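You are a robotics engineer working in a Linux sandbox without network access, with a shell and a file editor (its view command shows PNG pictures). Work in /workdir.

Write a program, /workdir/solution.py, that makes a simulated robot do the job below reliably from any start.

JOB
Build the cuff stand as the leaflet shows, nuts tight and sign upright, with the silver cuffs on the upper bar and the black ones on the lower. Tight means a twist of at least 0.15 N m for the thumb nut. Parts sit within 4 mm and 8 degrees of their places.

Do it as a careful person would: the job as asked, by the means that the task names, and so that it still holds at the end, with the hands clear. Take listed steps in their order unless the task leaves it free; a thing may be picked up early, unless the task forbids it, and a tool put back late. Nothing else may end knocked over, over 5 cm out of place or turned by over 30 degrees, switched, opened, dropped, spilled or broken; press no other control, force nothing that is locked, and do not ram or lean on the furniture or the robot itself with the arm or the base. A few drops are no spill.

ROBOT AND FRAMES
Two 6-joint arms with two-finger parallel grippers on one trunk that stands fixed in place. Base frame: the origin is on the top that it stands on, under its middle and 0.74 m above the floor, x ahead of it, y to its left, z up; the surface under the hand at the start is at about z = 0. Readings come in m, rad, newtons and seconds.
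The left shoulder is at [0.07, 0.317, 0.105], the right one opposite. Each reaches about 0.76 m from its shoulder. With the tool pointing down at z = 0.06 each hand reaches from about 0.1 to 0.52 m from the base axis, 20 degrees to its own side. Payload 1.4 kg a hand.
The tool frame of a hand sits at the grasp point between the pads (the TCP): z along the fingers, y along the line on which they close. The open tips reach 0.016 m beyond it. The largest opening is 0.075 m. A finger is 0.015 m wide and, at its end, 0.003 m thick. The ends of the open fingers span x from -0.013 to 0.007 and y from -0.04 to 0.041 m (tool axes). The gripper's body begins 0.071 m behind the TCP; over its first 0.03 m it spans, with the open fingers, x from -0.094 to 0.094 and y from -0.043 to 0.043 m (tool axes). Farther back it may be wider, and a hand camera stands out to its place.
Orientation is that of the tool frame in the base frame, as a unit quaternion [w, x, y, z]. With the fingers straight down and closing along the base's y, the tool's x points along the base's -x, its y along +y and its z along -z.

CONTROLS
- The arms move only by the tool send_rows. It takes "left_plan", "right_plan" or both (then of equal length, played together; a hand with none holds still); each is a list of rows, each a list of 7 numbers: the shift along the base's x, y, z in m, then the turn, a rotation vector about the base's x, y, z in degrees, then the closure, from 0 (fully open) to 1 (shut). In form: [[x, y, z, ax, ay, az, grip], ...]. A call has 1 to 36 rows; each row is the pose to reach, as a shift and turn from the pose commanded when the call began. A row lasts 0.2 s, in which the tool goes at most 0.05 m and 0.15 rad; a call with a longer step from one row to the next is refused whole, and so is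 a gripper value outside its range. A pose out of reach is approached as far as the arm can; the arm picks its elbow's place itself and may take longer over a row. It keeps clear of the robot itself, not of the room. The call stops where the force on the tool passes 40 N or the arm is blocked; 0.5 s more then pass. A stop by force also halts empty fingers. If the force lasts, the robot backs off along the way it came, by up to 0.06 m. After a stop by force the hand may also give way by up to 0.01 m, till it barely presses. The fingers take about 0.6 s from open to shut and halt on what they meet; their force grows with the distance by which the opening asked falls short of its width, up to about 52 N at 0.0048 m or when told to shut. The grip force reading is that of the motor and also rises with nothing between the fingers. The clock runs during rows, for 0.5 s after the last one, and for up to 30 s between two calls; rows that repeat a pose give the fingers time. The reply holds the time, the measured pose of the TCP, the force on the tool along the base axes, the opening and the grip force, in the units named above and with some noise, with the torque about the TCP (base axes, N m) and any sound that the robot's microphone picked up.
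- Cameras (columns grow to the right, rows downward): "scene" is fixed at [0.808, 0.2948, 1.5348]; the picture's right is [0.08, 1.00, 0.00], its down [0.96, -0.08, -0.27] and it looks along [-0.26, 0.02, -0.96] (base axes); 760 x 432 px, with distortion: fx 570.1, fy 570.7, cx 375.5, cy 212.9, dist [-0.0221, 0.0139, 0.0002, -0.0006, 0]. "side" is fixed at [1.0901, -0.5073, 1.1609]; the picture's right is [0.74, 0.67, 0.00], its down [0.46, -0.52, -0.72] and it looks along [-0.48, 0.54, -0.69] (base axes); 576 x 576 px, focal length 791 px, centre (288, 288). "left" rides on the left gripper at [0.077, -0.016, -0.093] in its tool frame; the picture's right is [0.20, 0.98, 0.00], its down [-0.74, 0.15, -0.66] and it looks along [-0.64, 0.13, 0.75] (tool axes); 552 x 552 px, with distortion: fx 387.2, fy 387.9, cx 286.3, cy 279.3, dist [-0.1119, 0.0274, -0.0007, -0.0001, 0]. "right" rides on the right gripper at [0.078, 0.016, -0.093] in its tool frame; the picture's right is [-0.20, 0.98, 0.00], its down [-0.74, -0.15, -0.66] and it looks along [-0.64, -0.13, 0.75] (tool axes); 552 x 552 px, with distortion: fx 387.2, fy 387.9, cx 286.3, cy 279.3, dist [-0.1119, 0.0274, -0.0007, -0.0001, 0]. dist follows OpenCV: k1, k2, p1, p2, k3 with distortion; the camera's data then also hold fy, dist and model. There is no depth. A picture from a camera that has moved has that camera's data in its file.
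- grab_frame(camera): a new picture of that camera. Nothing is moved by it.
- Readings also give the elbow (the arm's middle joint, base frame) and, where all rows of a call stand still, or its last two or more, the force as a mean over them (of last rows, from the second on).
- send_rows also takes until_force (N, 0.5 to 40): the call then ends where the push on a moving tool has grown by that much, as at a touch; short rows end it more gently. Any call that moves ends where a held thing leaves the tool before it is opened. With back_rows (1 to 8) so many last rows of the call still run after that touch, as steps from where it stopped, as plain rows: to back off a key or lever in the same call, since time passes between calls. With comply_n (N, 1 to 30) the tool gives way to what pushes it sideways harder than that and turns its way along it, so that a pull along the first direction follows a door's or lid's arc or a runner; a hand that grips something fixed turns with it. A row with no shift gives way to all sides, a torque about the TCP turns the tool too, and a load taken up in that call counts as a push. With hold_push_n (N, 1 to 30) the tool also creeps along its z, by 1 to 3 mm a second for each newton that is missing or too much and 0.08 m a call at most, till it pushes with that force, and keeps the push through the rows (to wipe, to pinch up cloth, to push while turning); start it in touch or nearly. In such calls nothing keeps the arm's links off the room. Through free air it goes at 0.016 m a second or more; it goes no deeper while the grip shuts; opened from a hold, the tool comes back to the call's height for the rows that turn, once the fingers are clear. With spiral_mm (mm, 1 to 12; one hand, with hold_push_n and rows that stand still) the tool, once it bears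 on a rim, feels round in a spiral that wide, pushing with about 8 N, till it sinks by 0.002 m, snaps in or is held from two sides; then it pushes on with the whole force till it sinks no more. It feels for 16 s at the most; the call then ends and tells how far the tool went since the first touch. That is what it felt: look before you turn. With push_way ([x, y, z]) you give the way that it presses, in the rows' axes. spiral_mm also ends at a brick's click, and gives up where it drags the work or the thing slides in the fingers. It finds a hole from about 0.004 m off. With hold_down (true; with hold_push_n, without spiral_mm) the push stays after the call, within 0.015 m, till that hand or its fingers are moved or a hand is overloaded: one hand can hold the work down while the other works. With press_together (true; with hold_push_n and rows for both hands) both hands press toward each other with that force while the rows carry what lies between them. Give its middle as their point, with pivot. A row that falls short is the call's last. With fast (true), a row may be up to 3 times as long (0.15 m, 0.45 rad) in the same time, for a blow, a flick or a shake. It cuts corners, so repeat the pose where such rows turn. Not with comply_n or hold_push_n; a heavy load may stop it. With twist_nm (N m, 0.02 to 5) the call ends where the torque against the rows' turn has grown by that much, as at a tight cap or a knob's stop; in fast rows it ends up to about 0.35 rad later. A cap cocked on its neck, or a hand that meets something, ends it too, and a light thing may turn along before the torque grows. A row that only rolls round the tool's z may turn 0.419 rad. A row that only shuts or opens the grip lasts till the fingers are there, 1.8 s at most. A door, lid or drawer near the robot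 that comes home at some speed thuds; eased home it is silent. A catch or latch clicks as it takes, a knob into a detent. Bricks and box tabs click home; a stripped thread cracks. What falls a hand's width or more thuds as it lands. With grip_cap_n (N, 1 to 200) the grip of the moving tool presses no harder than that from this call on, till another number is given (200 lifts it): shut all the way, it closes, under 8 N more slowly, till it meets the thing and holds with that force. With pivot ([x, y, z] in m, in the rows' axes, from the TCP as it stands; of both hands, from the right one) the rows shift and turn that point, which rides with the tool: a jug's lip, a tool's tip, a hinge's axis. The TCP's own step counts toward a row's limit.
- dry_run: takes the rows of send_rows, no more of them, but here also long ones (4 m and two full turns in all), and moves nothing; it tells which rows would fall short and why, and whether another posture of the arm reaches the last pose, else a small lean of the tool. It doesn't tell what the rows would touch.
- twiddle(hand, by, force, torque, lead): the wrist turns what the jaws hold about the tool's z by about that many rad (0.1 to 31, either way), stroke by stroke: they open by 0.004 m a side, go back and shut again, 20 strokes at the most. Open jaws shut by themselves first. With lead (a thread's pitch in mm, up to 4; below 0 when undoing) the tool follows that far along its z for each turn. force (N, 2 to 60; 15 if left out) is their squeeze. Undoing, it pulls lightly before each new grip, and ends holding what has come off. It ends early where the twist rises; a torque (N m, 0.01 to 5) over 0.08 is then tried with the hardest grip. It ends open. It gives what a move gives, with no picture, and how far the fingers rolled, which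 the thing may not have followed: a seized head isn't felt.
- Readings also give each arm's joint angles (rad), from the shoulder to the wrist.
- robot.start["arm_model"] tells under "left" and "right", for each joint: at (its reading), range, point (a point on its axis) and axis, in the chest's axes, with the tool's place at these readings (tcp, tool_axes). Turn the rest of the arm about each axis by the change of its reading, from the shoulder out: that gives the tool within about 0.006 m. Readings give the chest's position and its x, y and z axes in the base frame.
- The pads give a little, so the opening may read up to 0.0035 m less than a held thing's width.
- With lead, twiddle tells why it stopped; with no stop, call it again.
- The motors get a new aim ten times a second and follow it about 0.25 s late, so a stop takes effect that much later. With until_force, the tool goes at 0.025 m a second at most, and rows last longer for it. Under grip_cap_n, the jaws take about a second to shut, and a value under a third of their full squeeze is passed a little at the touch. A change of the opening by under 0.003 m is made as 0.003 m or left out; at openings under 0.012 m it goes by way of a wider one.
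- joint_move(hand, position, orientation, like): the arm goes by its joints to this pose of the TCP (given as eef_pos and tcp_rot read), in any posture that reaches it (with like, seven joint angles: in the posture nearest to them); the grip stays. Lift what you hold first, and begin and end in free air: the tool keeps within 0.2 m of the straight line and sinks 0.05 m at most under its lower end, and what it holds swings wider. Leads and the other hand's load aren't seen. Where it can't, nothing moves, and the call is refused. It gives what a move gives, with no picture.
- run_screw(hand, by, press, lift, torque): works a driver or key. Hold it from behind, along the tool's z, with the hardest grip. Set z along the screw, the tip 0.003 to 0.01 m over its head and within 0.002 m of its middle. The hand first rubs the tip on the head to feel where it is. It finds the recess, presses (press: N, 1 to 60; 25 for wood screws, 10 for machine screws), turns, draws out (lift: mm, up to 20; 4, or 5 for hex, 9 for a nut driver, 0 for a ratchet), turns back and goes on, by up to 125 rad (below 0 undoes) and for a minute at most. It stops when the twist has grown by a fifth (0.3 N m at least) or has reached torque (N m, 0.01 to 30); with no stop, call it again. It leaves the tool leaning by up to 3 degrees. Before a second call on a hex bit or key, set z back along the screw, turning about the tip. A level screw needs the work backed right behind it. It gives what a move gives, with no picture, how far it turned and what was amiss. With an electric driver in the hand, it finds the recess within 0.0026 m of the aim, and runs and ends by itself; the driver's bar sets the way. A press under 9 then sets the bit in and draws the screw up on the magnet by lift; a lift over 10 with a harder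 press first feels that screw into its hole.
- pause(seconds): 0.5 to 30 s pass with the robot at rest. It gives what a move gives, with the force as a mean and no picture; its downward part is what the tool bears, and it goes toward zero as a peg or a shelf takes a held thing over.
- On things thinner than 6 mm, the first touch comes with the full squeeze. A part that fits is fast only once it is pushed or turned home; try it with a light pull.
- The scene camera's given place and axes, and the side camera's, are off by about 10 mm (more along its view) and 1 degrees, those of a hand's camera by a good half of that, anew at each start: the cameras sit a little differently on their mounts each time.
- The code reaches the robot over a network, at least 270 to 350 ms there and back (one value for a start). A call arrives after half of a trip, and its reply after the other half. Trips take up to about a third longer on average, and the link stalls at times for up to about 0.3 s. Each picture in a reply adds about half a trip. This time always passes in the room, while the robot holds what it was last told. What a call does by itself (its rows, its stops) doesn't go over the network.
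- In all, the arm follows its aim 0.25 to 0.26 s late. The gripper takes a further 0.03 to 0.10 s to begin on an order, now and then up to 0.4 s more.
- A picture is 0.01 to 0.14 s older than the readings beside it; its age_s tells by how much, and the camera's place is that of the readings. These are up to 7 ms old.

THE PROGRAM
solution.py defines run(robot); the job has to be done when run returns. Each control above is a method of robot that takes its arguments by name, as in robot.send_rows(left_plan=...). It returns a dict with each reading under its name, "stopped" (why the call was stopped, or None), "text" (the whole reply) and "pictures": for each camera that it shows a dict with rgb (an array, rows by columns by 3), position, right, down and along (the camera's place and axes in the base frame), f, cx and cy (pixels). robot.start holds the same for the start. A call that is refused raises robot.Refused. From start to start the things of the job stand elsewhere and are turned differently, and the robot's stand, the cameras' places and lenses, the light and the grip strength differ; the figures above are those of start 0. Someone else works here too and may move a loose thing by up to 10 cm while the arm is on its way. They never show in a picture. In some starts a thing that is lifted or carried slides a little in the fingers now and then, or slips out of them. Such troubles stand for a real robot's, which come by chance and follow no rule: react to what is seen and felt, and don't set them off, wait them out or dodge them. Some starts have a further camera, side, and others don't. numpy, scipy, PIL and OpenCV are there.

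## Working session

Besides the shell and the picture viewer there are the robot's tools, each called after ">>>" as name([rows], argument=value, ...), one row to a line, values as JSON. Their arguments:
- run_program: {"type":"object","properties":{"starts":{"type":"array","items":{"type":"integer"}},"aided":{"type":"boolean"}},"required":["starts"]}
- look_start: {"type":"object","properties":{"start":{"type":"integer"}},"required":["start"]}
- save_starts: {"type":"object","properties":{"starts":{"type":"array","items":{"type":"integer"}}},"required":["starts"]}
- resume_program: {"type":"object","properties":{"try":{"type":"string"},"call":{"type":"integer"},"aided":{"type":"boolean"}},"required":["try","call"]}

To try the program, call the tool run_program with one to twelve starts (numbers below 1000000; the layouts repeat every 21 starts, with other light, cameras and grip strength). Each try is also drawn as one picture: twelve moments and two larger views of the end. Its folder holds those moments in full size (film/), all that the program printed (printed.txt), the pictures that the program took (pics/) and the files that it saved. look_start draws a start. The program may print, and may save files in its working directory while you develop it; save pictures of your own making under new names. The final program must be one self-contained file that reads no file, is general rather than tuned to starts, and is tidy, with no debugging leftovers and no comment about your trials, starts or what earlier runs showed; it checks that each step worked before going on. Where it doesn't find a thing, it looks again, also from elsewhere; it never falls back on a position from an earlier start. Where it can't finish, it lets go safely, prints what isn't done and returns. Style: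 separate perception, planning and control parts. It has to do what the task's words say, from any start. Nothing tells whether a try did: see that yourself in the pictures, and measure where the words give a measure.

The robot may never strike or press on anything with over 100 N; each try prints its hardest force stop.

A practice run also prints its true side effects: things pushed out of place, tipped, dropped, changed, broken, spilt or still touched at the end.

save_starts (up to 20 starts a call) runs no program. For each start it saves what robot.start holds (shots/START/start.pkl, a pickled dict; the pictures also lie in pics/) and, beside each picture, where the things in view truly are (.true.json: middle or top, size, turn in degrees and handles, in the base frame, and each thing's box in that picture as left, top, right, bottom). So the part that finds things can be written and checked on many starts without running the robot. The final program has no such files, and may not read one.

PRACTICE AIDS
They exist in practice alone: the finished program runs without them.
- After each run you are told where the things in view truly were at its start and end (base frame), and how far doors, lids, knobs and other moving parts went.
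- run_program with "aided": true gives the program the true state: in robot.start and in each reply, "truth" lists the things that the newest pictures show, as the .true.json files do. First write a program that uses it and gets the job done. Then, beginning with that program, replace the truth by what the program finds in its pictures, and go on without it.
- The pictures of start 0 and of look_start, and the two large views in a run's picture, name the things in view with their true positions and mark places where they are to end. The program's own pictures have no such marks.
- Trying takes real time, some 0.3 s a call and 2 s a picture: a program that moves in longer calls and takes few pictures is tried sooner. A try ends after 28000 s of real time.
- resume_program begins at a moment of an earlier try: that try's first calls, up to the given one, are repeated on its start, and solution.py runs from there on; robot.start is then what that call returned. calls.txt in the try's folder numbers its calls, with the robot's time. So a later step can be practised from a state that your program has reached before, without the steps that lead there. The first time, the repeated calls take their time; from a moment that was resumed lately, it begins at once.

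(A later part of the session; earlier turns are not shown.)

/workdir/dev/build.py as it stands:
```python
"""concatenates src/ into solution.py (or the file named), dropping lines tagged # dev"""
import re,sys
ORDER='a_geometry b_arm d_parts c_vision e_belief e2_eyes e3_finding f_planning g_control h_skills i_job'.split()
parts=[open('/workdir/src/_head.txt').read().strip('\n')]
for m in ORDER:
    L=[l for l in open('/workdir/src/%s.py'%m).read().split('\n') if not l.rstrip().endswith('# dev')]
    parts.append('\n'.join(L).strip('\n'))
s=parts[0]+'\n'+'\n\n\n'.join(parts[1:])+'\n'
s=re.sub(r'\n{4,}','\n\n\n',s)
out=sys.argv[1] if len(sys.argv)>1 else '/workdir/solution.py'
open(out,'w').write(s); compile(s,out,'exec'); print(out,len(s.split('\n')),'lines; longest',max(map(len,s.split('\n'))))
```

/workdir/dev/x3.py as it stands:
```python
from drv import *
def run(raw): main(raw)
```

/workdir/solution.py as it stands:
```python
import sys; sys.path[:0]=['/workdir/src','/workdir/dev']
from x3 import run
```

```bash
cd /workdir; cat src/f_planning.py
```

```text
from e3_finding import *  # dev


# ----------------------------------------------------------------------------------------------
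# Planning: what is in the way, how to hold a part, where to look from, and how to get there
# ----------------------------------------------------------------------------------------------

Grasp = namedtuple('Grasp', 'T width opening cost')
Plan = namedtuple('Plan', 'cost grasp way')
NO_PLAN = Plan(np.inf, None, None)
JOINT_REACH = np.array([0.45, 0.45, 0.35, 0.25, 0.2, 0.13])
BACK_OFF, LIFT, LET_GO, STROKE_STEP = 0.045, 0.035, 0.009, 6 * DEG
HOLE_OPENING, HOLE_GRIP = 0.069, (TALL_Y - SHORT_Y - HOLE) * MM
OVER_THINGS = 0.085


class Room:
    """The things that the arm has to keep clear of. A lenient room is for checking a move that is under way."""

    def __init__(self, belief, placed, lenient=False):
        self.belief, self.arm, self.stand, self.placed = belief, belief.arm, belief.stand, placed
        self.least = (0.0, -1.5 * MM, 1 * MM) if lenient else (2 * DEG, 0.7 * MM, 4 * MM)
        self.solids = [(solid, inverse(T), carry(T, solid.corners).min(0), carry(T, solid.corners).max(0))
                       for shape, T in placed for solid in shape.solids]

    def plus(self, placed):
        return Room(self.belief, self.placed + placed)

    def gaps(self, centres, radii, horizon=0.04):
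        """For each set of balls, its least distance from anything, the table included."""
        low, high = (centres - radii[:, None]).min(1) - horizon, (centres + radii[:, None]).max(1) + horizon
        gaps = np.minimum(low[:, 2] + horizon, horizon)
        for solid, back, least, most in self.solids:
            near = ((low < most) & (high > least)).all(1)
            if near.any():
                gaps[near] = np.minimum(gaps[near], (solid.distance(carry(back, centres[near])) - radii).min(1))
        return gaps

    def side_gaps(self, kind, poses):
        """For a part lying at each pose, its least distance from the things around it."""
        raised = Room(self.belief, [(shape, shift(z=1) @ T) for shape, T in self.placed if shape is not BOARD.shape])
        return raised.gaps(carry(shift(z=1) @ poses, kind.balls[:, :3]), kind.balls[:, 3])

    def clearances(self, postures, openings, held=None):
        """How far the fingers, and how far all the rest, are from touching anything; and how high the hand is."""
        tools = self.stand @ self.arm.forward(postures)
        links, thick = self.arm.link_balls(postures)
        links = carry(self.stand, links)
        riders = PALM_BALLS if held is None else np.vstack([PALM_BALLS, held])
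        centres, fingers = carry(tools, riders[:, :3]), carry(tools, opened_fingers(openings))
        outer = slice(len(PALM_BALLS) - 3, None)
        own = np.linalg.norm(centres[:, outer, None] - links[:, None, :14], axis=-1) - riders[outer, 3:] - thick[:14]
        rest = np.min([self.gaps(centres, riders[:, 3]), self.gaps(links[:, 3:], thick[3:]), own.min((1, 2)) + 0.01,
                       self.arm.own_gap(postures - self.belief.errors[0]) - 3 * MM], axis=0)
        height = np.minimum((centres[..., 2] - riders[:, 3]).min(1), fingers[..., 2].min(1))
        return self.gaps(fingers, FINGER_BALLS[:, 3]), rest, height

    def postures(self, tools):
        return self.arm.backward(inverse(self.stand) @ tools)

    def joint_strain(self, moves):
        """For each row of tool poses, a cost of coming near the joints' ends."""
        room = self.arm.room(self.postures(moves)).min(-1)
        return np.where(room > self.least[0], 2 * np.exp(-np.abs(room) / (5 * DEG)), np.inf)

    def space_strain(self, moves, openings):
        """For each row of tool poses, a cost of coming near things."""
        count, length = moves.shape[:2]
        gaps = self.clearances(self.postures(moves).reshape(-1, 6), np.repeat(openings, length))
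        fingers, rest, _ = (gap.reshape(count, length).min(1) for gap in gaps)
        strain = 2 * np.exp(-np.maximum(fingers, 0) / (2 * MM)) + 4 * np.exp(-np.maximum(rest, 0) / (6 * MM))
        return np.where((fingers > self.least[1]) & (rest > self.least[2]), strain, np.inf)

    def hides(self, point, eyes):
        """For each eye, whether something stands between it and the point."""
        line = point + (eyes - point)[:, None] * np.linspace(0.25, 0.9, 14)[:, None]
        return self.gaps(line, np.zeros(14)) < 0.006


def cheapest(floors, extra, enough=12, batch=60):
    """Costs floors + extra(indices), worked out only for the likeliest candidates; else infinite."""
    costs = np.full(len(floors), np.inf)
    order = np.argsort(floors)[:min(np.isfinite(floors).sum(), 4000)]
    for first in range(0, len(order), batch):
        chosen = order[first:first + batch]
        if (costs <= floors[chosen[0]] + (first > 500) * 10).sum() >= enough:
            break
        costs[chosen] = floors[chosen] + extra(chosen)
    return costs


def best_of(plans):
    """The cheapest of some pairs of a plan and the part that it is for."""
    return min(plans, key=lambda pair: pair[0].cost, default=(NO_PLAN, None))


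def taking(tools):
    """The poses on the way to each grasp and up from it."""
    return np.stack([tools @ shift(z=-BACK_OFF), tools @ shift(z=-BACK_OFF / 2), tools @ shift(z=-0.01), tools,
                     shift(z=LIFT) @ tools], axis=-3)


def leaving(way, grasps):
    """The poses that bring a part along its way with each grasp, and the hand back from its end."""
    tools = np.array(way) @ grasps[..., None, :, :]
    return np.concatenate([tools, tools[..., -1:, :, :] @ shifts(z=[-12, -35])], axis=-3)


def view_strain(kind, grasps):
    """For each grasp, a cost of the part's lower end being at the picture's edge, or the part close to the lens."""
    eyes = grasps @ CAMERA_MOUNT
    rays = unit(kind.shape.corners[:, 2].min() * Z - eyes[:, :3, 3])
    aside = np.arccos((rays * eyes[:, :3, 2]).sum(1))
    return (np.maximum(aside - 26 * DEG, 0) / (8 * DEG)) ** 2 + 5 * np.exp(-kind.shape.distance(eyes[:, :3, 3]) / 0.025)


def imagined(base):
    """For each step on a base at that pose: its ways, and the shapes that stand by then."""
    places, built = {'base': base}, [(BASE.shape, base)]
    for step in LEAFLET:
        way = places[step.seat] @ step.way
        yield step, [way @ twin for twin in step.kind.twins], built
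        places[step.name], built = way[-1], built + [(step.kind.shape, way[-1])]


class Router:
    """Grows a tree of postures from each end till the two meet. Near the ends it needs less margin and height."""
    RAISED = np.array([0, -0.35, 1.35, 0.9, np.pi / 2, 0])

    def __init__(self, room, start, goal, opening, held, margin, height):
        self.room, self.ends, self.opening, self.held = room, np.array([start, goal]), opening, held
        self.margins, self.slopes = np.array([margin, height]), np.array([7.5 * margin, 0.4])
        self.end_gaps = np.minimum(self.gaps(self.ends), self.margins) - [1 * MM, 8 * MM]

    def gaps(self, postures):
        fingers, rest, height = self.room.clearances(postures, np.full(len(postures), self.opening), self.held)
        return np.c_[np.minimum(fingers, rest), height]

    def advance(self, a, b):
        """How far one gets going straight from a to b: b itself, a posture on the way, or None."""
        postures = np.linspace(a, b, int(np.abs(b - a) @ JOINT_REACH / 0.012) + 2)
        away = np.linalg.norm((postures[:, None] - self.ends) * JOINT_REACH, axis=2, keepdims=True)
        needed = np.minimum(self.margins, (self.end_gaps + self.slopes * away).min(1))
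        for first in range(0, len(postures), 24):
            blocked = np.flatnonzero((self.gaps(postures[first:first + 24]) < needed[first:first + 24]).any(1))
            if len(blocked):
                return postures[first + blocked[0] - 2] if first + blocked[0] > 3 else None
        return b

    def guess(self, random, end, width):
        """A posture to try: the end's pose backed off and lifted, or one between the ends and raised."""
        while True:
            if random.random() < 0.35:
                T = self.room.arm.forward(end) @ shift(z=-0.1 * random.random())
                posture = self.room.arm.backward(shift(z=0.12 * random.random()) @ T)
            else:
                posture = end + random.choice([0, 0.25, 0.5]) * (self.ends.sum(0) - 2 * end)
                posture = posture + random.random() * (self.RAISED - posture) * [0, 1, 1, 1, 0.6, 0.3]
            posture = posture + random.standard_normal(6) * random.random() * width / JOINT_REACH
            if self.room.arm.room(posture) > 4 * DEG:
                return posture

    def escape(self, random, end):
        """Small steps from a cramped end, each to where there is more room and the arm is more nearly raised."""
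        path = [end]
        while len(path) < 25:
            steps = path[-1] + np.vstack([np.zeros(6), 0.012 * unit(random.standard_normal((150, 6))) / JOINT_REACH])
            gaps, to_go = self.gaps(steps)[:, 0], np.linalg.norm(((steps - self.RAISED) * JOINT_REACH)[:, 1:], axis=1)
            best = np.argmax(gaps - 0.4 * to_go + 0.1 * np.minimum(self.room.arm.room(steps) - 5 * DEG, 0))
            if best == 0 or gaps[0] > 0.039:
                break
            path.append(steps[best])

    def search(self, random, tries):
        trees = [[[end]] for end in self.ends]

        def grow(tree, aim):
            path = min(tree, key=lambda path: np.linalg.norm((path[-1] - aim) * JOINT_REACH))
            reached = self.advance(path[-1], aim)
            if reached is not None:
                tree.append([*path, reached])
            return reached

        if grow(trees[0], trees[1][0][0]) is trees[1][0][0]:
            return self.ends[1:]
        for k in range(tries):
            reached = grow(trees[k % 2], self.guess(random, self.ends[k % 2], 0.02 + 0.1 * k / tries))
            if reached is not None and grow(trees[1 - k % 2], reached) is reached:
                return self.shortened(trees[0][-1] + trees[1][-1][-2::-1])
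        return None

    def shortened(self, path):
        kept = [0]
        while kept[-1] < len(path) - 1:
            here = kept[-1]
            kept.append(next((k for k in range(len(path) - 1, here + 1, -1)
                              if self.advance(path[here], path[k]) is path[k]), here + 1))
        return np.array(path)[kept[1:]]


class Planner:
    def __init__(self, belief):
        self.belief, self.arm = belief, belief.arm
        self.random = np.random.default_rng(1)
        self.pools = {}

    def margin(self):
        """The clearance to keep on the way, which is wider as long as the arm's errors are unknown."""
        belief = self.belief
        doubt = belief.spot_doubt(belief.hand, belief.base) if belief.base.state == SURE else 1.0
        return min(0.018 + 1.5 * doubt, 0.039)

    def room(self, *leave_out, lenient=False):
        belief = self.belief
        placed = [(body.kind.shape, belief.where(body)) for body in belief.things()
                  if body.parent is not belief.hand and body not in leave_out]
        return Room(belief, belief.fixtures() + placed, lenient)

    def pool(self, kind, rough=False):
        """Many grasps of a part in which only the pads come near it."""
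        if (kind, rough) not in self.pools:
            tools, widths, costs = kind.grasps(self.random, 12000 if rough else 6000, rough)
            openings = np.minimum(widths + self.random.choice([9, 14, 20], len(widths)) * MM, FULL_OPENING)
            fingers = kind.shape.distance(carry(tools, opened_fingers(widths + 4 * MM))) - FINGER_BALLS[:, 3]
            palm = (kind.shape.distance(carry(tools, PALM_BALLS[:, :3])) - PALM_BALLS[:, 3]).min(1)
            costs = costs + 4 * np.exp(-np.abs(palm) / (4 * MM)) + 2 * np.exp(-(openings - widths) / (6 * MM))
            good = (fingers.min(1) > 1 * MM) & (palm > 3 * MM)
            if kind.rest is not None and not rough:
                ups = np.unique(np.round([(kind.rest @ twin)[2] for twin in kind.twins], 5), axis=0)
                balls = np.concatenate([opened_fingers(openings), np.tile(PALM_BALLS[:, :3], (len(tools), 1, 1))], 1)
                balls, radii = carry(tools, balls), np.r_[FINGER_BALLS[:, 3], PALM_BALLS[:, 3] + 5 * MM]
                good &= np.max([(balls @ up[:3] + up[3] - radii).min(1) for up in ups], axis=0) > 1.5 * MM
            costs = costs + view_strain(kind, tools) * (0.3 if rough else 1)
            self.pools[kind, rough] = Grasp(tools[good], widths[good], openings[good], costs[good])
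        return self.pools[kind, rough]

    def transfer(self, kind, start, ways, room):
        """The best plan to take a part at start and bring it along one of the ways."""
        pool, ways = self.pool(kind), np.array(ways)
        takes = taking(start @ pool.T)
        usable = np.flatnonzero(np.isfinite(room.joint_strain(takes)))
        usable = self.random.permutation(usable)[:20000 // len(ways)]
        leaves = np.array([leaving(way, pool.T[usable]) for way in ways])
        floors = pool.cost[usable] + room.joint_strain(takes[usable]) + room.joint_strain(leaves)

        def extra(chosen):
            way, k = np.unravel_index(chosen, floors.shape)
            strain = room.space_strain(takes[usable[k]], pool.opening[usable[k]])
            go = np.isfinite(strain)
            if go.any():
                strain[go] += room.space_strain(leaves[way[go], k[go]], pool.width[usable[k[go]]] + LET_GO)
                strain[go] += 2 * room.hides(start[:3, 3], (takes[usable[k[go]], 0] @ CAMERA_MOUNT)[:, :3, 3])
            return strain

        costs = cheapest(floors.ravel(), extra, 3)
        if not np.isfinite(costs).any():
            return NO_PLAN
        way, k = np.unravel_index(costs.argmin(), floors.shape)
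        return Plan(costs.min(), Grasp(*(field[usable[k]] for field in pool)), ways[way])

    def can_take(self, body, grasp):
        room, moves = self.room(body, lenient=True), taking(self.belief.where(body) @ grasp.T)[None]
        return np.isfinite(room.joint_strain(moves)[0]) and np.isfinite(room.space_strain(moves, [grasp.opening])[0])

    def way_for(self, body, ways):
        """The best of the ways for the part as it sits in the fingers."""
        room, moves = self.room(lenient=True), np.array([leaving(way, inverse(body.T)) for way in ways])
        openings = np.full(len(moves), min(self.belief.opening + LET_GO, FULL_OPENING))
        costs = cheapest(room.joint_strain(moves), lambda k: room.space_strain(moves[k], openings[k]), 1)
        if not np.isfinite(costs).any():
            raise Trouble(f'there is no way for the {body.name} as it sits in the fingers')
        return ways[costs.argmin()]

    def way_down(self, kind, grasp, rests, room):
        """The best plan to lay a part down at one of the rests: level, or else as little askew as the grasp allows."""
        best, twins = NO_PLAN, np.array(kind.twins)
< truncated lines 278-283 >
...               @ pose(axes=stance[:3, :3]) @ upright).reshape(-1, 4, 4)
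            if len(ends) and penalty < best.cost:
                moves = taking(ends @ grasp.T)
                costs = penalty + cheapest(room.joint_strain(moves), lambda k: room.space_strain(
                    moves[k], np.full(len(k), min(grasp.width + LET_GO, FULL_OPENING))), 1)
                if costs.min() < best.cost:
                    best = Plan(costs.min(), grasp, np.array([shift(z=LIFT), pose()]) @ ends[costs.argmin()])
        return best

    def lay_down(self, body, grasp):
        """A way to a free place for the part in the fingers."""
        room = self.room(lenient=True)
        plan = self.way_down(body.kind, grasp._replace(T=inverse(body.T)), self.free_rests(body.kind, room), room)
        if not plan.grasp:
            raise Trouble(f'there is no free place for the {body.name}')
        return plan.way

    def rescue(self, body, later):
        """A plan that brings a part which is hard to get at to a place that is free in the later room."""
        pool, rests = self.pool(body.kind, rough=True), self.free_rests(body.kind, later, 120)
        indices, costs = self.best_grasps(pool, taking(body.T @ pool.T)[None], pool.opening, self.room(body), 60)
        plans = [self.way_down(body.kind, Grasp(*(field[k] for field in pool)), rests, later) for k in indices[::3]]
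        return min((plan._replace(cost=plan.cost + cost) for plan, cost in zip(plans, costs[::3])),
                   key=lambda plan: plan.cost, default=NO_PLAN)

    def best_grasps(self, pool, moves, openings, room, count=40):
        """The pool's indices that serve best for one of the stacks of moves, and their costs."""
        floors = pool.cost + room.joint_strain(moves)
        floors = floors + self.random.random(floors.shape)
        flat, openings = moves.reshape(-1, *moves.shape[2:]), np.tile(openings, len(moves))
        costs = cheapest(floors.ravel(), lambda k: room.space_strain(flat[k], openings[k]), 2 * count)
        costs = costs.reshape(floors.shape).min(0)
        best = np.argsort(costs)[:min(count, np.isfinite(costs).sum())]
        return best, costs[best]

    def free_rests(self, kind, room, count=250):
        """Poses in which a part could lie on a free, handy place of the board."""
        board, tries = self.belief.board.T, 25 * count
        spots = board @ shifts(self.random.uniform(-400, 400, tries), self.random.uniform(-150, 150, tries))
        rests = spots @ turns(Z, self.random.uniform(-np.pi, np.pi, tries)) @ kind.rest
        corners = carry(inverse(board) @ rests, kind.shape.corners)
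        reach = np.linalg.norm(rests[:, :2, 3] - self.arm.foot[:2], axis=1)
        rests = rests[(np.abs(corners[..., :2]) < [0.405, 0.155]).all((1, 2)) & (reach > 0.17) & (reach < 0.46)]
        gaps = np.minimum(room.side_gaps(kind, rests), 0.035)
        return rests[np.argsort(-gaps, kind='stable')[:min(count, (gaps > 0.018).sum())]]

    def from_rest(self, kind, indices, costs):
        """For these grasps of the pool, the twins with which they come from above at a part that lies."""
        twins = np.array(kind.twins)
        which, twin = np.nonzero((kind.rest @ twins @ self.pool(kind).T[indices, None])[..., 2, 2] < -0.5)
        keep = self.random.permutation(len(which))[:120]
        return indices[which[keep]], twins[twin[keep]], costs[which[keep]]

    def regrasp(self, kind, start, ways, room, later):
        """A plan that lays a part down where, in the later room, it can be taken anew for one of the ways."""
        pool, rests = self.pool(kind), self.free_rests(kind, later)
        ways = np.array(ways)[self.random.permutation(len(ways))[:6]]
        sides = [self.from_rest(kind, *self.best_grasps(pool, moves, openings, around, 80)) for moves, openings, around in (
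            (taking(start @ pool.T)[None], pool.opening, room),
            (np.array([leaving(way, pool.T) for way in ways]), pool.width + LET_GO, later))]
        best = NO_PLAN
        if not (len(rests) and all(len(indices) for indices, _, _ in sides)):
            return best
        moves = [taking(rests[:, None] @ twins @ pool.T[indices]) for indices, twins, _ in sides]
        floors = [costs + room.joint_strain(move) for (_, _, costs), move in zip(sides, moves)]
        for k in np.argsort(floors[0].min(1) + floors[1].min(1))[:40]:
            first, last = (cheapest(floor[k], lambda i: around.space_strain(move[k, i], pool.opening[indices[i]]), 1, 20)
                           for (indices, _, _), move, floor, around in zip(sides, moves, floors, (room, later)))
            if first.min() + last.min() < best.cost:
                index, twin, _ = (field[first.argmin()] for field in sides[0])
                way = np.array([shift(z=LIFT) @ rests[k] @ twin, rests[k] @ twin])
                best = Plan(first.min() + last.min(), Grasp(*(field[index] for field in pool)), way)
        return best

    def take_strain(self, body, room):
        """How hard it is to pick up a part, going by its tenth best grasp."""
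        pool = self.pool(body.kind)
        costs = self.best_grasps(pool, taking(body.T @ pool.T)[None], pool.opening, room, 10)[1]
        return costs[-1] if len(costs) == 10 else np.inf

    def stand_strain(self, base):
        """Builds the stand in thought on a base at that pose: how hard the hardest steps would be."""
        bare = self.room(*(body for body in self.belief.things() if body.kind not in (BOARD, HOLDER)))
        costs = []
        for step, ways, built in imagined(base):
            if step.kind not in (SIGN, NUT):
                pool = self.pool(step.kind)
                moves = np.array([leaving(way, pool.T) for way in ways])
                found = self.best_grasps(pool, moves, pool.width + LET_GO, bare.plus(built), 20)[1]
                costs.append(found[-1] if len(found) == 20 else 10)
        return np.linalg.norm(costs)

    def handy(self, base):
        """Whether the stand can be built with ease on a base at that pose."""
        out = base[:3, 3] - self.belief.foot.T[:3, 3]
        skew = abs(wrap(heading(base[:3, 1]) - heading(out)))
        return (0.215 < np.hypot(*out[:2]) < 0.375 and -60 * DEG < heading(out) < 40 * DEG
                and 15 * DEG < skew < 73 * DEG and self.stand_strain(base) < 10)

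    def base_move(self, count=6000):
        """A plan that brings the base to a handy place, slot toward the arm."""
        belief, random = self.belief, self.random
        start, board = belief.base.T, belief.board.T
        room, foot = self.room(belief.base), belief.foot.T[:3, 3]
        bearing, reach = random.uniform(-55, 35, count) * DEG, random.uniform(0.23, 0.36, count)
        skew = random.choice([-1, 1], count) * random.uniform(20, 68, count) * DEG
        goals = turns(Z, bearing + skew - np.pi / 2)
        goals[:, :3, 3] = np.c_[foot[:2] + reach[:, None] * np.c_[np.cos(bearing), np.sin(bearing)],
                                np.full(count, BOARD_TOP + BASE_HEIGHT)]
        over = (np.abs(carry(inverse(board) @ goals, BASE.shape.corners)[..., :2]) - [0.42, 0.17]).max((1, 2))
        gaps = room.side_gaps(BASE, goals)
        costs = (((np.abs(skew) - 48 * DEG) / (18 * DEG)) ** 2 + ((reach - 0.3) / 0.05) ** 2 + np.maximum(over, 0) / 0.02
                 + np.linalg.norm(goals[:, :2, 3] - start[:2, 3], axis=1) / 0.15 + 3 * np.exp(-np.abs(gaps) / 0.015))
        order = [k for k in np.argsort(costs) if gaps[k] > 0.008 and over[k] < 0.04]
        plans = []
        for k in order[:400]:
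            if any(apart(goals[k], plan.way[-1])[0] < 0.03 and apart(goals[k], plan.way[-1])[1] < 0.2 for plan in plans):
                continue
            plan = self.base_carry(start, goals[k], room)
            if plan.grasp:
                plans.append(plan._replace(cost=plan.cost + costs[k] + self.stand_strain(goals[k])))
                if len(plans) == 4:
                    break
        return min(plans, key=lambda plan: plan.cost, default=NO_PLAN)

    def base_carry(self, start, goal, room):
        """The lowest way for the base, held with a fingertip in each of its holes."""
        best, shares = NO_PLAN, np.linspace(0, 1, 17)
        twist = wrap(heading(goal[:3, 0]) - heading(start[:3, 0]))
        for angle in (twist, twist - np.copysign(2 * np.pi, twist)):
            path = turns(Z, heading(start[:3, 0]) + shares * angle)
            path[:, :3, 3] = goal[:3, 3] + (1 - shares[:, None]) * (start[:3, 3] - goal[:3, 3]) * [1, 1, 0]
            for grasp, shallow in BASE.hole_grasps:
                for lift in (0.015, 0.03, 0.065, 0.08):
                    way = np.array([start, *(shift(z=lift) @ path), goal])
                    tools = np.array([shift(z=0.03) @ start, *way, shift(z=0.03) @ goal])[None] @ grasp
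                    cost = room.joint_strain(tools)[0] + lift / 0.03 + shallow
                    if cost < best.cost and room.gaps(carry(way[1:-1], BASE.balls[:, :3]), BASE.balls[:, 3]).min() > 0.01:
                        cost += room.space_strain(tools, [HOLE_OPENING])[0]
                        if cost < best.cost:
                            best = Plan(cost, Grasp(grasp, HOLE_GRIP, HOLE_OPENING, 0), way)
        return best

    def base_drag(self):
        """A plan that drags the base a little toward the middle of the arm's reach, shut fingertips in one hole."""
        start, room, best = self.belief.base.T, self.room(self.belief.base), NO_PLAN
        for bearing, length in itertools.product(np.arange(-180, 180, 15) * DEG, (0.03, 0.045, 0.06)):
            way = shifts(*np.outer([np.cos(bearing), np.sin(bearing), 0], np.linspace(0, length, 4) / MM)) @ start
            gap = room.side_gaps(BASE, way[1:]).min()
            reach = np.linalg.norm((way[-1] - self.belief.foot.T)[:2, 3])
            for hook in BASE.hooks if gap > 0.006 else []:
                tools = np.array([shift(z=0.03) @ start, *way])[None] @ hook
                cost = abs(reach - 0.27) / 0.01 + 4 * np.exp(-gap / 0.01) + room.joint_strain(tools)[0]
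                if cost < best.cost:
                    cost += room.space_strain(tools, [0.0])[0]
                    best = Plan(cost, Grasp(hook, 0, 0, 0), way) if cost < best.cost else best
        if not best.grasp:
            raise Trouble('there is no way to move the base')
        return best

    def nut_stroke(self, nut):
        """The widest clockwise swing of the tool about a nut's centre, and where to come in and out."""
        post, best = nut.parent, []
        bar = self.belief.where(post) @ shift(z=(post.kind.body + BAR_WIDTH / 2) * MM)
        room = self.room(nut).plus([(BAR.shape, bar @ turn(Z, angle * DEG)) for angle in (-9, 5)])
        heights = post.kind.body + BAR_WIDTH + NUT_HEIGHT / 2 + np.array([1, THREAD])
        centres = shifts(*(carry(self.belief.where(post), heights[:, None] * Z * MM) / MM).T)
        swing = turns(Z, np.arange(2 * np.pi, -2 * np.pi, -STROKE_STEP))
        for tilt in (0, 15, 25, 32, 38, 44):
            tools = swing @ shift(z=0.0035) @ turn(Y, (180 - tilt) * DEG) @ shift(x=0.0003, z=-0.01)
            moves = centres @ tools[:, None]
            good = room.joint_strain(moves) < 1
            good[good] = room.space_strain(moves[good], np.full(good.sum(), 0.036)) < 2.5
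            ends = np.flatnonzero(np.diff(np.r_[0, good, 0])).reshape(-1, 2)
            for first, last in ends:
                if min(last - first, 24) > len(best) + 2:
                    spare = max(last - first - 24, 0) // 2
                    best = tools[first + spare:last - spare]
        if len(best) < 5:
            raise Trouble('no room to turn the nut')
        return best, room.joint_strain(centres @ best[:, None] @ shift(z=-0.03)).argmin()

    def viewpoint(self, point, near, distance, target=None, held=None, count=900):
        """A posture close to near in which the hand camera sees the point past the fingertips."""
        random, room = self.random, self.room()
        tools = (turns(Z, random.uniform(-np.pi, np.pi, count)) @ turns(Y, random.uniform(-70, 15, count) * DEG)
                 @ turn(Y, np.pi))
        rays = unit(np.c_[random.uniform(-0.1, 0.15, count), random.uniform(-0.42, -0.22, count), np.ones(count)])
        ranges = distance * random.uniform(0.9, 1.5, count)
        seen = carry(self.belief.camera.T, rays * ranges[:, None])
        tools[:, :3, 3] = point - np.einsum('nij,nj->ni', tools[:, :3, :3], seen)
        postures, eyes = room.postures(tools), (tools @ self.belief.camera.T)[:, :3, 3]
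        floors = (room.joint_strain(tools[:, None]) + 2 * ranges / distance + 2 * (1 - unit(eyes - point)[:, 2])
                  + 5 * np.linalg.norm((np.nan_to_num(postures) - near) * JOINT_REACH, axis=1))
        others, margin = self.room(target), self.margin()

        def extra(k):
            fingers, rest, height = room.clearances(postures[k], np.full(len(k), self.belief.opening), held)
            clear = (np.minimum(fingers, rest) > margin) & (height > OVER_THINGS + margin / 2)
            return np.where(clear, 3.0 * others.hides(point, eyes[k]), np.inf)

        costs = cheapest(floors, extra, 1)
        if not np.isfinite(costs).any():
            raise Trouble('there is no place to look from')
        return postures[costs.argmin()]

    def beside(self, T, held):
        """A free pose to the side of T, from which the camera sees what the held part hides at T; else T itself."""
        room, across, best = self.room(), unit(T[:3, 1] * [1, 1, 0]), (0.005, T)
        for aside, lift in itertools.product((0.055, -0.055, 0.045), (0, 0.012)):
            line = shifts(*np.outer(aside * across + lift * Z, np.linspace(1, 0, 5)) / MM) @ T
            if np.isfinite(room.joint_strain(line[None])[0]):
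                gaps = np.minimum(*room.clearances(room.postures(line), np.full(5, self.belief.opening), held)[:2])
                if gaps.min() > 0.003 and min(gaps[0], 0.02) > best[0]:
                    best = min(gaps[0], 0.02), line[0]
        return best[1]

    def route(self, start, goal, opening, held=None):
        """Postures that lead from start to goal: high up and well clear of everything, where there is room."""
        room, wide = self.room(), self.margin()
        router = Router(room, start, goal, opening, held, wide, OVER_THINGS)
        corners = router.search(self.random, 100)
        if corners is not None:
            return corners
        out, into = (router.escape(self.random, end) for end in (start, goal))
        for margin, height, tries in ((wide, OVER_THINGS, 100), (0.7 * wide, 0, 200), (0.4 * wide, 0, 400)):
            corners = Router(room, out[-1], into[-1], opening, held, margin, height).search(self.random, tries)
            if corners is not None:
                return Router(room, start, goal, opening, held, 0.75 * wide, height).shortened(
                    [*out, *corners[:-1], *into[::-1]])
        raise Trouble('there is no free way for the arm')
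```

```bash
cd /workdir; cat src/c_vision.py; grep -n "class Ring" -A48 src/a_geometry.py
```

```text
from d_parts import *  # dev


# ----------------------------------------------------------------------------------------------
# Perception: pictures, and matching a shape's edges to them
# ----------------------------------------------------------------------------------------------

def sample(image, pixels):
    """The image's values at fractional pixels."""
    flat = np.float32(pixels).reshape(-1, 2)
    count = len(flat)
    grid = np.resize(flat, (count // 1000 + 1, 1000, 2))
    values = cv2.remap(image, grid, None, cv2.INTER_LINEAR, borderMode=cv2.BORDER_REPLICATE)
    return values.reshape(-1, *image.shape[2:])[:count].reshape(*np.shape(pixels)[:-1], *image.shape[2:])


class Picture:
    DIRECTIONS, GAMMA = 12, 2.2

    def __init__(self, data):
        self.data, self.rgb = data, np.float32(data['rgb'])
        self.size = np.array(self.rgb.shape[1::-1])
        self.focal = np.array([data['f'], data.get('fy', data['f'])])
        self.centre = np.array([data['cx'], data['cy']])
        self.lens = np.array(data.get('dist', np.zeros(5)), float)
        axes = np.array([data['right'], data['down'], data['along']]).T
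        self.given_pose = pose(data['position'], Rotation.from_matrix(axes).as_matrix())
        smooth = cv2.GaussianBlur(self.rgb, (0, 0), 0.8)
        red, green, blue = np.moveaxis(smooth, 2, 0)
        total = red + green + blue + 60
        self.tones = np.dstack([np.sqrt(total / 100), 3 * (red - green) / total,
                                1.5 * (red + green - 2 * blue) / total])
        self.slopes = [cv2.Scharr(self.tones, -1, 1 - k, k, scale=1 / 32) for k in (0, 1)]
        self.light = cv2.GaussianBlur((self.rgb / 255) ** self.GAMMA, (0, 0), 0.6)
        self.edge_maps = {}

    def beads(self):
        """The picture at half its size, bright where it shows a fine pattern and dark elsewhere."""
        disc = cv2.getStructuringElement(cv2.MORPH_ELLIPSE, (9, 9))
        grey = cv2.GaussianBlur(np.sqrt(self.rgb.mean(2) / 255), (0, 0), 0.6)
        fine = cv2.morphologyEx(grey, cv2.MORPH_CLOSE, disc) - cv2.morphologyEx(grey, cv2.MORPH_OPEN, disc)
        fine = cv2.morphologyEx(cv2.morphologyEx(fine, cv2.MORPH_CLOSE, disc), cv2.MORPH_OPEN, disc)
        return self.shrunk(0.5, np.dstack([150 + 100 * np.clip(fine / 0.05 - 0.6, 0, 1)] * 3))

    def shrunk(self, scale, rgb):
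        """A smaller picture of the same camera, made from an image of this one's size."""
        (f, fy), (cx, cy) = self.focal * scale, (self.centre + 0.5) * scale - 0.5
        rgb = cv2.resize(rgb, None, fx=scale, fy=scale, interpolation=cv2.INTER_AREA)
        return Picture({**self.data, 'rgb': rgb, 'f': f, 'fy': fy, 'cx': cx, 'cy': cy})

    def project(self, points):
        """Pixels of points that are given in the camera's axes."""
        flat = points[..., :2] / np.maximum(points[..., 2:], 1e-3)
        x, y = flat[..., :1], flat[..., 1:]
        k1, k2, p1, p2, k3 = self.lens
        r2 = np.minimum(x * x + y * y, 1.6)
        skew = np.clip(2 * (p1 * y + p2 * x), -0.01, 0.01)
        bent = flat * (1 + r2 * (k1 + r2 * (k2 + r2 * k3)) + skew) + r2 * np.array([p2, p1])
        return bent * self.focal + self.centre

    def rays(self, pixels):
        matrix = np.array([[self.focal[0], 0, self.centre[0]], [0, self.focal[1], self.centre[1]], [0, 0, 1]])
        flat = cv2.undistortPoints(np.reshape(pixels, (-1, 1, 2)).astype(float), matrix, self.lens)[:, 0]
        return np.c_[flat, np.ones(len(flat))]

    def contains(self, pixels, border=4):
        return ((pixels > border) & (pixels < self.size - 1 - border)).all(-1)

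    def edge_map(self, reach):
        """For each edge direction, how near (within about reach pixels) a clear edge is: 0 to 1."""
        if reach not in self.edge_maps:
            if reach == 1:
                maps = self._thin_edges()
            else:
                maps = self.edge_map(reach // 2)
                kernel = cv2.getStructuringElement(cv2.MORPH_ELLIPSE, (reach // 2 * 2 + 1,) * 2)
                maps = [cv2.blur(cv2.dilate(m, kernel), kernel.shape) for m in maps]
            self.edge_maps[reach] = np.array(maps)
        return self.edge_maps[reach]

    def _thin_edges(self):
        gx, gy = self.slopes
        along, across = (gx * gx - gy * gy).sum(2), 2 * (gx * gy).sum(2)
        strength = np.sqrt(np.hypot(along, across))
        angle = np.arctan2(across, along) / 2
        grid, step = np.float32(np.mgrid[:self.size[1], :self.size[0]][::-1]), (np.cos(angle), np.sin(angle))
        beside = [cv2.remap(strength, *(grid + k * np.array(step)), cv2.INTER_LINEAR) for k in (-1, 1)]
        floor = np.median(strength)
        clear = np.maximum(strength - 1.5 * floor, 0)
        clear = clear / (clear + 0.015) * (strength >= np.maximum(*beside))
        maps = [clear * np.maximum(np.cos(2 * (angle - k * np.pi / self.DIRECTIONS)), 0) ** 4
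                for k in range(self.DIRECTIONS)]
        return [np.minimum(2 * cv2.GaussianBlur(np.float32(m), (0, 0), 0.9), 1) for m in maps]

    def edges_across(self, pixels, normals, reach):
        """Offset along each normal to the likeliest edge, and that edge's clearness from 0 to 1."""
        steps = np.arange(-reach - 1, reach + 1.01, 0.5)
        tangents = normals[:, ::-1] * [1, -1]
        line = pixels[:, None] + steps[:, None] * normals[:, None]
        gx, gy = (np.mean([sample(g, line + k * tangents[:, None]) for k in (-1.2, 0, 1.2)], axis=0)
                  for g in self.slopes)
        across = np.linalg.norm(gx * normals[:, :1, None] + gy * normals[:, 1:, None], axis=2)
        along = np.linalg.norm(gx * tangents[:, :1, None] + gy * tangents[:, 1:, None], axis=2)
        before, middle, after = across[:, :-2], across[:, 1:-1], across[:, 2:]
        clear = np.maximum(middle - 1.5 * along[:, 1:-1] - 0.003, 0) * ((middle >= before) & (middle > after))
        clear = clear / (clear + 0.015)
        best = (clear * np.exp(-0.5 * (steps[1:-1] / (0.7 * reach)) ** 2)).argmax(1)
        return self._settle(pixels, normals, tangents, steps[best + 1]), clear[np.arange(len(best)), best]

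    def _settle(self, pixels, normals, tangents, offsets):
        """Moves each offset to where the light changes fastest; blur does not shift that place."""
        steps = np.arange(-2.5, 2.6, 0.5)
        line = pixels[:, None] + (offsets[:, None] + steps)[..., None] * normals[:, None]
        light = np.mean([sample(self.light, line + k * tangents[:, None]) for k in (-1.2, 0, 1.2)], axis=0)
        change = np.linalg.norm(light[:, 2:] - light[:, :-2], axis=2)
        change = np.maximum(change - 0.6 * change[:, 2:-2].max(1, keepdims=True), 0) + 1e-9
        return offsets + change @ steps[1:-1] / change.sum(1)


class Sight:
    """The edge points of a shape that show in a picture when the shape is at T (camera's axes)."""

    def __init__(self, picture, shape, T, screens):
        self.picture = picture
        shown = shape.seen_from(inverse(T)[:3, 3])
        points = carry(T, shape.points[shown])
        keep = (points[:, 2] > 0.02) & picture.contains(picture.project(points))
        for screen, S, margin in screens:
            back = inverse(S)
            keep[keep] = ~screen.blocks(carry(back, points[keep]), back[:3, 3], margin)
        shown = shown[keep]
        self.points, self.tangents = shape.points[shown], shape.tangents[shown]
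        self.outward = (shape.left[shown] + shape.right[shown]) / 2
        self.move(T)

    def move(self, T):
        """Pixels, edge normals and the pixels' change with a small motion of the shape."""
        project = self.picture.project
        points = carry(T, self.points)
        self.pixels = project(points)
        gain = np.stack([(project(points + 1e-5 * axis) - self.pixels) / 1e-5 for axis in T[:3, :3].T], axis=2)
        along = np.einsum('nij,nj->ni', gain, self.tangents)
        self.normals = unit(along[:, ::-1] * [1, -1])
        self.weights = np.linalg.norm(along, axis=1) * points[:, 2] / self.picture.focal[0]
        self.gains = np.concatenate([gain, np.cross(self.points[:, None], gain)], axis=2)

    def doubt(self, covariance):
        """How many pixels the edges may be off."""
        return np.sqrt(np.einsum('nij,jk,nik->n', self.gains, covariance, self.gains).mean())


class Match:
    """A shape's pose in the camera's axes, what the picture tells about it, and how well it fits."""

    def __init__(self, T, information=None, share=0.0, count=0):
        self.T, self.share, self.count = T, share, count
        self.information = np.zeros((6, 6)) if information is None else information


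def search_edges(picture, shape, T, covariance, screens, random):
    """Coarse search: the few poses within the covariance whose edges lie best on the picture's."""
    sight = Sight(picture, shape, T, screens)
    if len(sight.points) < 8 or sight.doubt(covariance) < 1.5:
        return [T]
    pick = random.permutation(len(sight.points))[:160]
    points, normals, weights = sight.points[pick], sight.normals[pick], sight.weights[pick]
    layer = np.round(np.arctan2(normals[:, 1], normals[:, 0]) / np.pi * picture.DIRECTIONS).astype(int)
    layer %= picture.DIRECTIONS
    weights = weights / np.sqrt(np.bincount(layer // 2)[layer // 2])
    root = np.linalg.cholesky(covariance + 1e-14 * np.eye(6))
    doubt = sight.doubt(covariance)

    def scores(draws, reach):
        motions = draws @ root.T
        turned = np.einsum('kij,nj->kni', Rotation.from_rotvec(motions[:, 3:]).as_matrix(), points)
        pixels = picture.project(carry(T, turned + motions[:, None, :3]))
        u, v = np.moveaxis(np.clip(np.round(pixels), 0, picture.size - 1).astype(int), 2, 0)
        hits = np.where(picture.contains(pixels, 0), picture.edge_map(reach)[layer, v, u], 0.2)
        return hits @ weights / weights.sum() - 0.004 * (draws ** 2).sum(1)

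    reaches = [r for r in (16, 8, 4, 2, 1) if r <= max(doubt / 1.5, 2)]
    draws = 1.3 * random.standard_normal((1500, 6))
    flat = sight.gains[pick].reshape(-1, 6) @ root
    for reach in reaches:
        stride = np.linalg.cholesky(np.linalg.inv(np.eye(6) * 3 + flat.T @ flat / len(pick) / (0.5 * reach) ** 2))
        for _ in range(3):
            best = distinct(draws[np.argsort(-scores(draws, reach))], flat[::8], 0.6 * reach, 20)
            draws = np.vstack([best, np.repeat(best, 25, 0) + random.standard_normal((25 * len(best), 6)) @ stride.T])
    best = distinct(draws[np.argsort(-scores(draws, 1))], flat[::8], 2.0, 3)
    return [nudged(T, root @ draw) for draw in best]


def distinct(draws, gains, gap, count):
    """The first draws that differ from one another by gap pixels."""
    places = draws[:400] @ gains.T
    free, chosen = np.ones(len(places), bool), []
    while free.any() and len(chosen) < count:
        chosen.append(free.argmax())
        free &= ((places - places[chosen[-1]]) ** 2).mean(1) > gap ** 2
    return draws[chosen]


def refine_edges(picture, shape, T, expected, covariance, screens):
    """Fine fit of the edges, starting at T and held lightly to the expected pose.

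    A seventh unknown lets the shape swell, so that its apparent size does not count for too much."""
    prior = np.diag(np.r_[np.zeros(6), shape.swell ** -2])
    prior[:6, :6] = np.linalg.inv(covariance + 1e-14 * np.eye(6))
    for step, reach in enumerate((4, 3, 3, 2, 2, 2)):
        if step % 2 == 0:
            sight = Sight(picture, shape, T, screens)
            if len(sight.points) < 8:
                return Match(expected)
        offsets, clear = picture.edges_across(sight.pixels, sight.normals, round(reach * shape.roughness))
        gains = np.einsum('ni,nij->nj', sight.normals, sight.gains)
        gains = np.c_[gains, (gains[:, :3] * sight.outward).sum(1)]
        worth = sight.weights * min(1.0, 25 / sight.weights.sum()) / (0.6 * shape.roughness) ** 2
        motion, pull = np.zeros(7), prior @ np.r_[motion_between(T, expected), 0]
        for _ in range(4):
            weights = worth * clear / (1 + ((offsets - gains @ motion) / (0.3 * reach * shape.roughness)) ** 2) ** 2
            information = (gains.T * weights) @ gains
            motion = np.linalg.solve(information + prior, gains.T @ (weights * offsets) + pull)
        T = nudged(T, motion)
        sight.move(T)
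    hits = np.minimum(clear / 0.4, 1) * np.exp(-0.5 * ((offsets - gains @ motion) / shape.roughness) ** 2)
    shared = information[:6, 6]
    information = information[:6, :6] - np.outer(shared, shared) / (information + prior)[6, 6]
    return Match(T, information, hits @ sight.weights / sight.weights.sum(), len(hits))


def match_edges(picture, shape, expected, covariance, screens=()):
    picture = picture.beads if isinstance(shape, Ring) else picture
    random = np.random.default_rng(0)
    prior = np.linalg.inv(covariance + 1e-14 * np.eye(6))

    def merit(match):
        off = motion_between(expected, match.T)
        return match.share - 0.004 * off @ prior @ off

    starts = search_edges(picture, shape, expected, covariance, screens, random)
    return max((refine_edges(picture, shape, T, expected, covariance, screens) for T in starts), key=merit)
217:class Ring(Shape):
218-    """An open ring of beads about x, gap down. Only its outline is matched; else it counts as a cylinder."""
219-    roughness = 1.6
220-
221-    def __init__(self, length, width, bore, gap):
222-        angles = np.linspace(gap - np.pi, np.pi - gap, 19)
223-        self.ways = np.c_[0 * angles, np.sin(angles), np.cos(angles)]
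224-        self.wall = Shape(Solid([(x * X + across * way) / 2 * MM for x in (-length, length) for across in (bore, width)
225-                                 for way in pair]) for pair in zip(self.ways, self.ways[1:]))
226-        edges = [edge for plate in self.wall.solids for edge in plate.edges]
227-        super().__init__([prism(24, [(-length / 2, width), (length / 2, width)], 0)], edges=edges, spacing=3, swell=0.4)
228-
229-    def seen_from(self, eye):
230-        rays = unit(self.points - eye)
231-        aside = unit(np.cross(rays, self.tangents)) * 0.15 * MM
232-        left, right = (self.wall.blocks(self.points + 0.1 * rays + k * aside, eye, 0) for k in (-1, 1))
233-        return np.flatnonzero(left != right)
```

```bash
cd /workdir; python3 dev/build.py; wc -l solution.py; grep -n "print(" solution.py
```

```text
/workdir/solution.py 2593 lines; longest 125
2592 solution.py
2571:                print(f'{name}: {trouble}')
2592:    print('Not done: ' + ', '.join(undone) if undone else 'The cuff stand is built.')
```

>>> run_program(starts=[57,59])

```text
start 57: the program ran to its end; ended at 1390 s after 577 calls; force stops 0; side effects: cs silver1 on the floor; picture: runs/038_start57/film.png
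truly, at the start (base frame, m): stand base middle [0.298, 0.399, 0.022], turned 90.0 degrees; short post middle [0.313, 0.628, 0.019], turned -77.0 degrees; velvet bar middle [0.166, 0.291, 0.027], turned 89.0 degrees; black polish cuff middle [0.525, 0.226, 0.04], turned -111.0 degrees; black polish cuff middle [0.523, 0.138, 0.04], turned 29.0 degrees; tall post middle [0.242, 0.67, 0.019], turned -28.0 degrees; velvet bar middle [0.356, 0.172, 0.032], turned -165.0 degrees; silver cuff middle [0.455, 0.77, 0.04], turned 137.0 degrees; silver cuff middle [0.527, 0.585, 0.04], turned 18.0 degrees; cream sign middle [0.453, 0.47, 0.037], turned 90.0 degrees; thumb nut middle [0.402, 0.266, 0.015], turned -121.0 degrees; thumb nut middle [0.538, 0.456, 0.011], turned -26.0 degrees; green work board middle [0.358, 0.399, 0.005], turned 90.0 degrees; boxed cuff middle [0.235, -0.295, 0.034], turned 180.0 degrees; boxed cuff middle [0.235, -0.39, 0.034], turned 180.0 degrees; sign holder middle [0.453, 0.47, 0.016], turned 90.0 degrees
truly, at the end (base frame, m): stand base middle [0.329, 0.385, 0.022], turned -32.0 degrees; short post middle [0.317, 0.366, 0.084], turned 60.0 degrees; velvet bar middle [0.356, 0.429, 0.203], turned -36.0 degrees; black polish cuff middle [0.525, 0.226, 0.04], turned -111.0 degrees; black polish cuff middle [0.524, 0.138, 0.04], turned 29.0 degrees; tall post middle [0.356, 0.429, 0.126], turned -33.0 degrees; velvet bar middle [0.317, 0.366, 0.118], turned 147.0 degrees; silver cuff middle [0.402, 0.396, 0.198], turned 144.0 degrees; silver cuff middle [1.362, 0.011, -0.709], turned 66.0 degrees; cream sign middle [0.296, 0.332, 0.048], turned -32.0 degrees; thumb nut middle [0.356, 0.429, 0.232], turned 123.0 degrees; thumb nut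 middle [0.317, 0.366, 0.147], turned 55.0 degrees; boxed cuff middle [0.235, -0.295, 0.034], turned 180.0 degrees; boxed cuff middle [0.235, -0.39, 0.034], turned 180.0 degrees
upper bar: the tall post is not where it was
upper bar: the tall post is not where it was
upper bar: the tall post is not where it was
upper bar: the tall post is not where it was
second silver cuff: there is no way for the silver cuff as it sits in the fingers
second silver cuff: the arm was stopped (stopped in row 1 (left hand): the held thing left the tool; the commanded pose is now the measured one)
second silver cuff: a silver cuff is nowhere to be found
second silver cuff: a silver cuff is nowhere to be found
second silver cuff: there is no place to look from
second silver cuff: there is no place to look from
Not done: second silver cuff, first black cuff, second black cuff, last check

start 59: the program ran to its end; ended at 1280 s after 538 calls; force stops 0; side effects: none; picture: runs/038_start59/film.png
truly, at the start (base frame, m): stand base middle [0.307, 0.321, 0.022], turned 92.0 degrees; short post middle [0.315, 0.55, 0.019], turned -67.0 degrees; velvet bar middle [0.292, 0.052, 0.032], turned -88.0 degrees; black polish cuff middle [0.456, 0.076, 0.04], turned 89.0 degrees; black polish cuff middle [0.207, -0.028, 0.04], turned 176.0 degrees; tall post middle [0.244, 0.59, 0.019], turned -9.0 degrees; velvet bar middle [0.376, 0.032, 0.032], turned -85.0 degrees; silver cuff middle [0.372, 0.525, 0.04], turned -159.0 degrees; silver cuff middle [0.451, 0.706, 0.04], turned 142.0 degrees; cream sign middle [0.46, 0.395, 0.037], turned 92.0 degrees; thumb nut middle [0.428, 0.185, 0.015], turned -60.0 degrees; thumb nut middle [0.461, -0.032, 0.015], turned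 111.0 degrees; cuff stand leaflet middle [0.036, 0.65, 0.133], turned 91.0 degrees; boxed cuff middle [0.235, -0.345, 0.034], turned 180.0 degrees; boxed cuff middle [0.235, -0.44, 0.034], turned 180.0 degrees; green work board middle [0.367, 0.322, 0.005], turned 92.0 degrees
truly, at the end (base frame, m): stand base middle [0.339, 0.308, 0.022], turned -40.0 degrees; short post middle [0.325, 0.291, 0.084], turned -41.0 degrees; velvet bar middle [0.325, 0.291, 0.118], turned -41.0 degrees; black polish cuff middle [0.368, 0.253, 0.113], turned 139.0 degrees; black polish cuff middle [0.284, 0.327, 0.113], turned -40.0 degrees; tall post middle [0.373, 0.348, 0.126], turned -41.0 degrees; velvet bar middle [0.373, 0.348, 0.203], turned -43.0 degrees; silver cuff middle [0.414, 0.309, 0.198], turned 137.0 degrees; silver cuff middle [0.334, 0.385, 0.198], turned 136.0 degrees; cream sign middle [0.299, 0.259, 0.048], turned -40.0 degrees; thumb nut middle [0.373, 0.348, 0.232], turned 32.0 degrees; thumb nut middle [0.325, 0.291, 0.147], turned 148.0 degrees; boxed cuff middle [0.235, -0.345, 0.034], turned 180.0 degrees; boxed cuff middle [0.235, -0.44, 0.034], turned 180.0 degrees
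tall post: the arm was stopped (stopped in row 3 (left hand): the held thing left the tool; the commanded pose is now the measured one)
The cuff stand is built.
```

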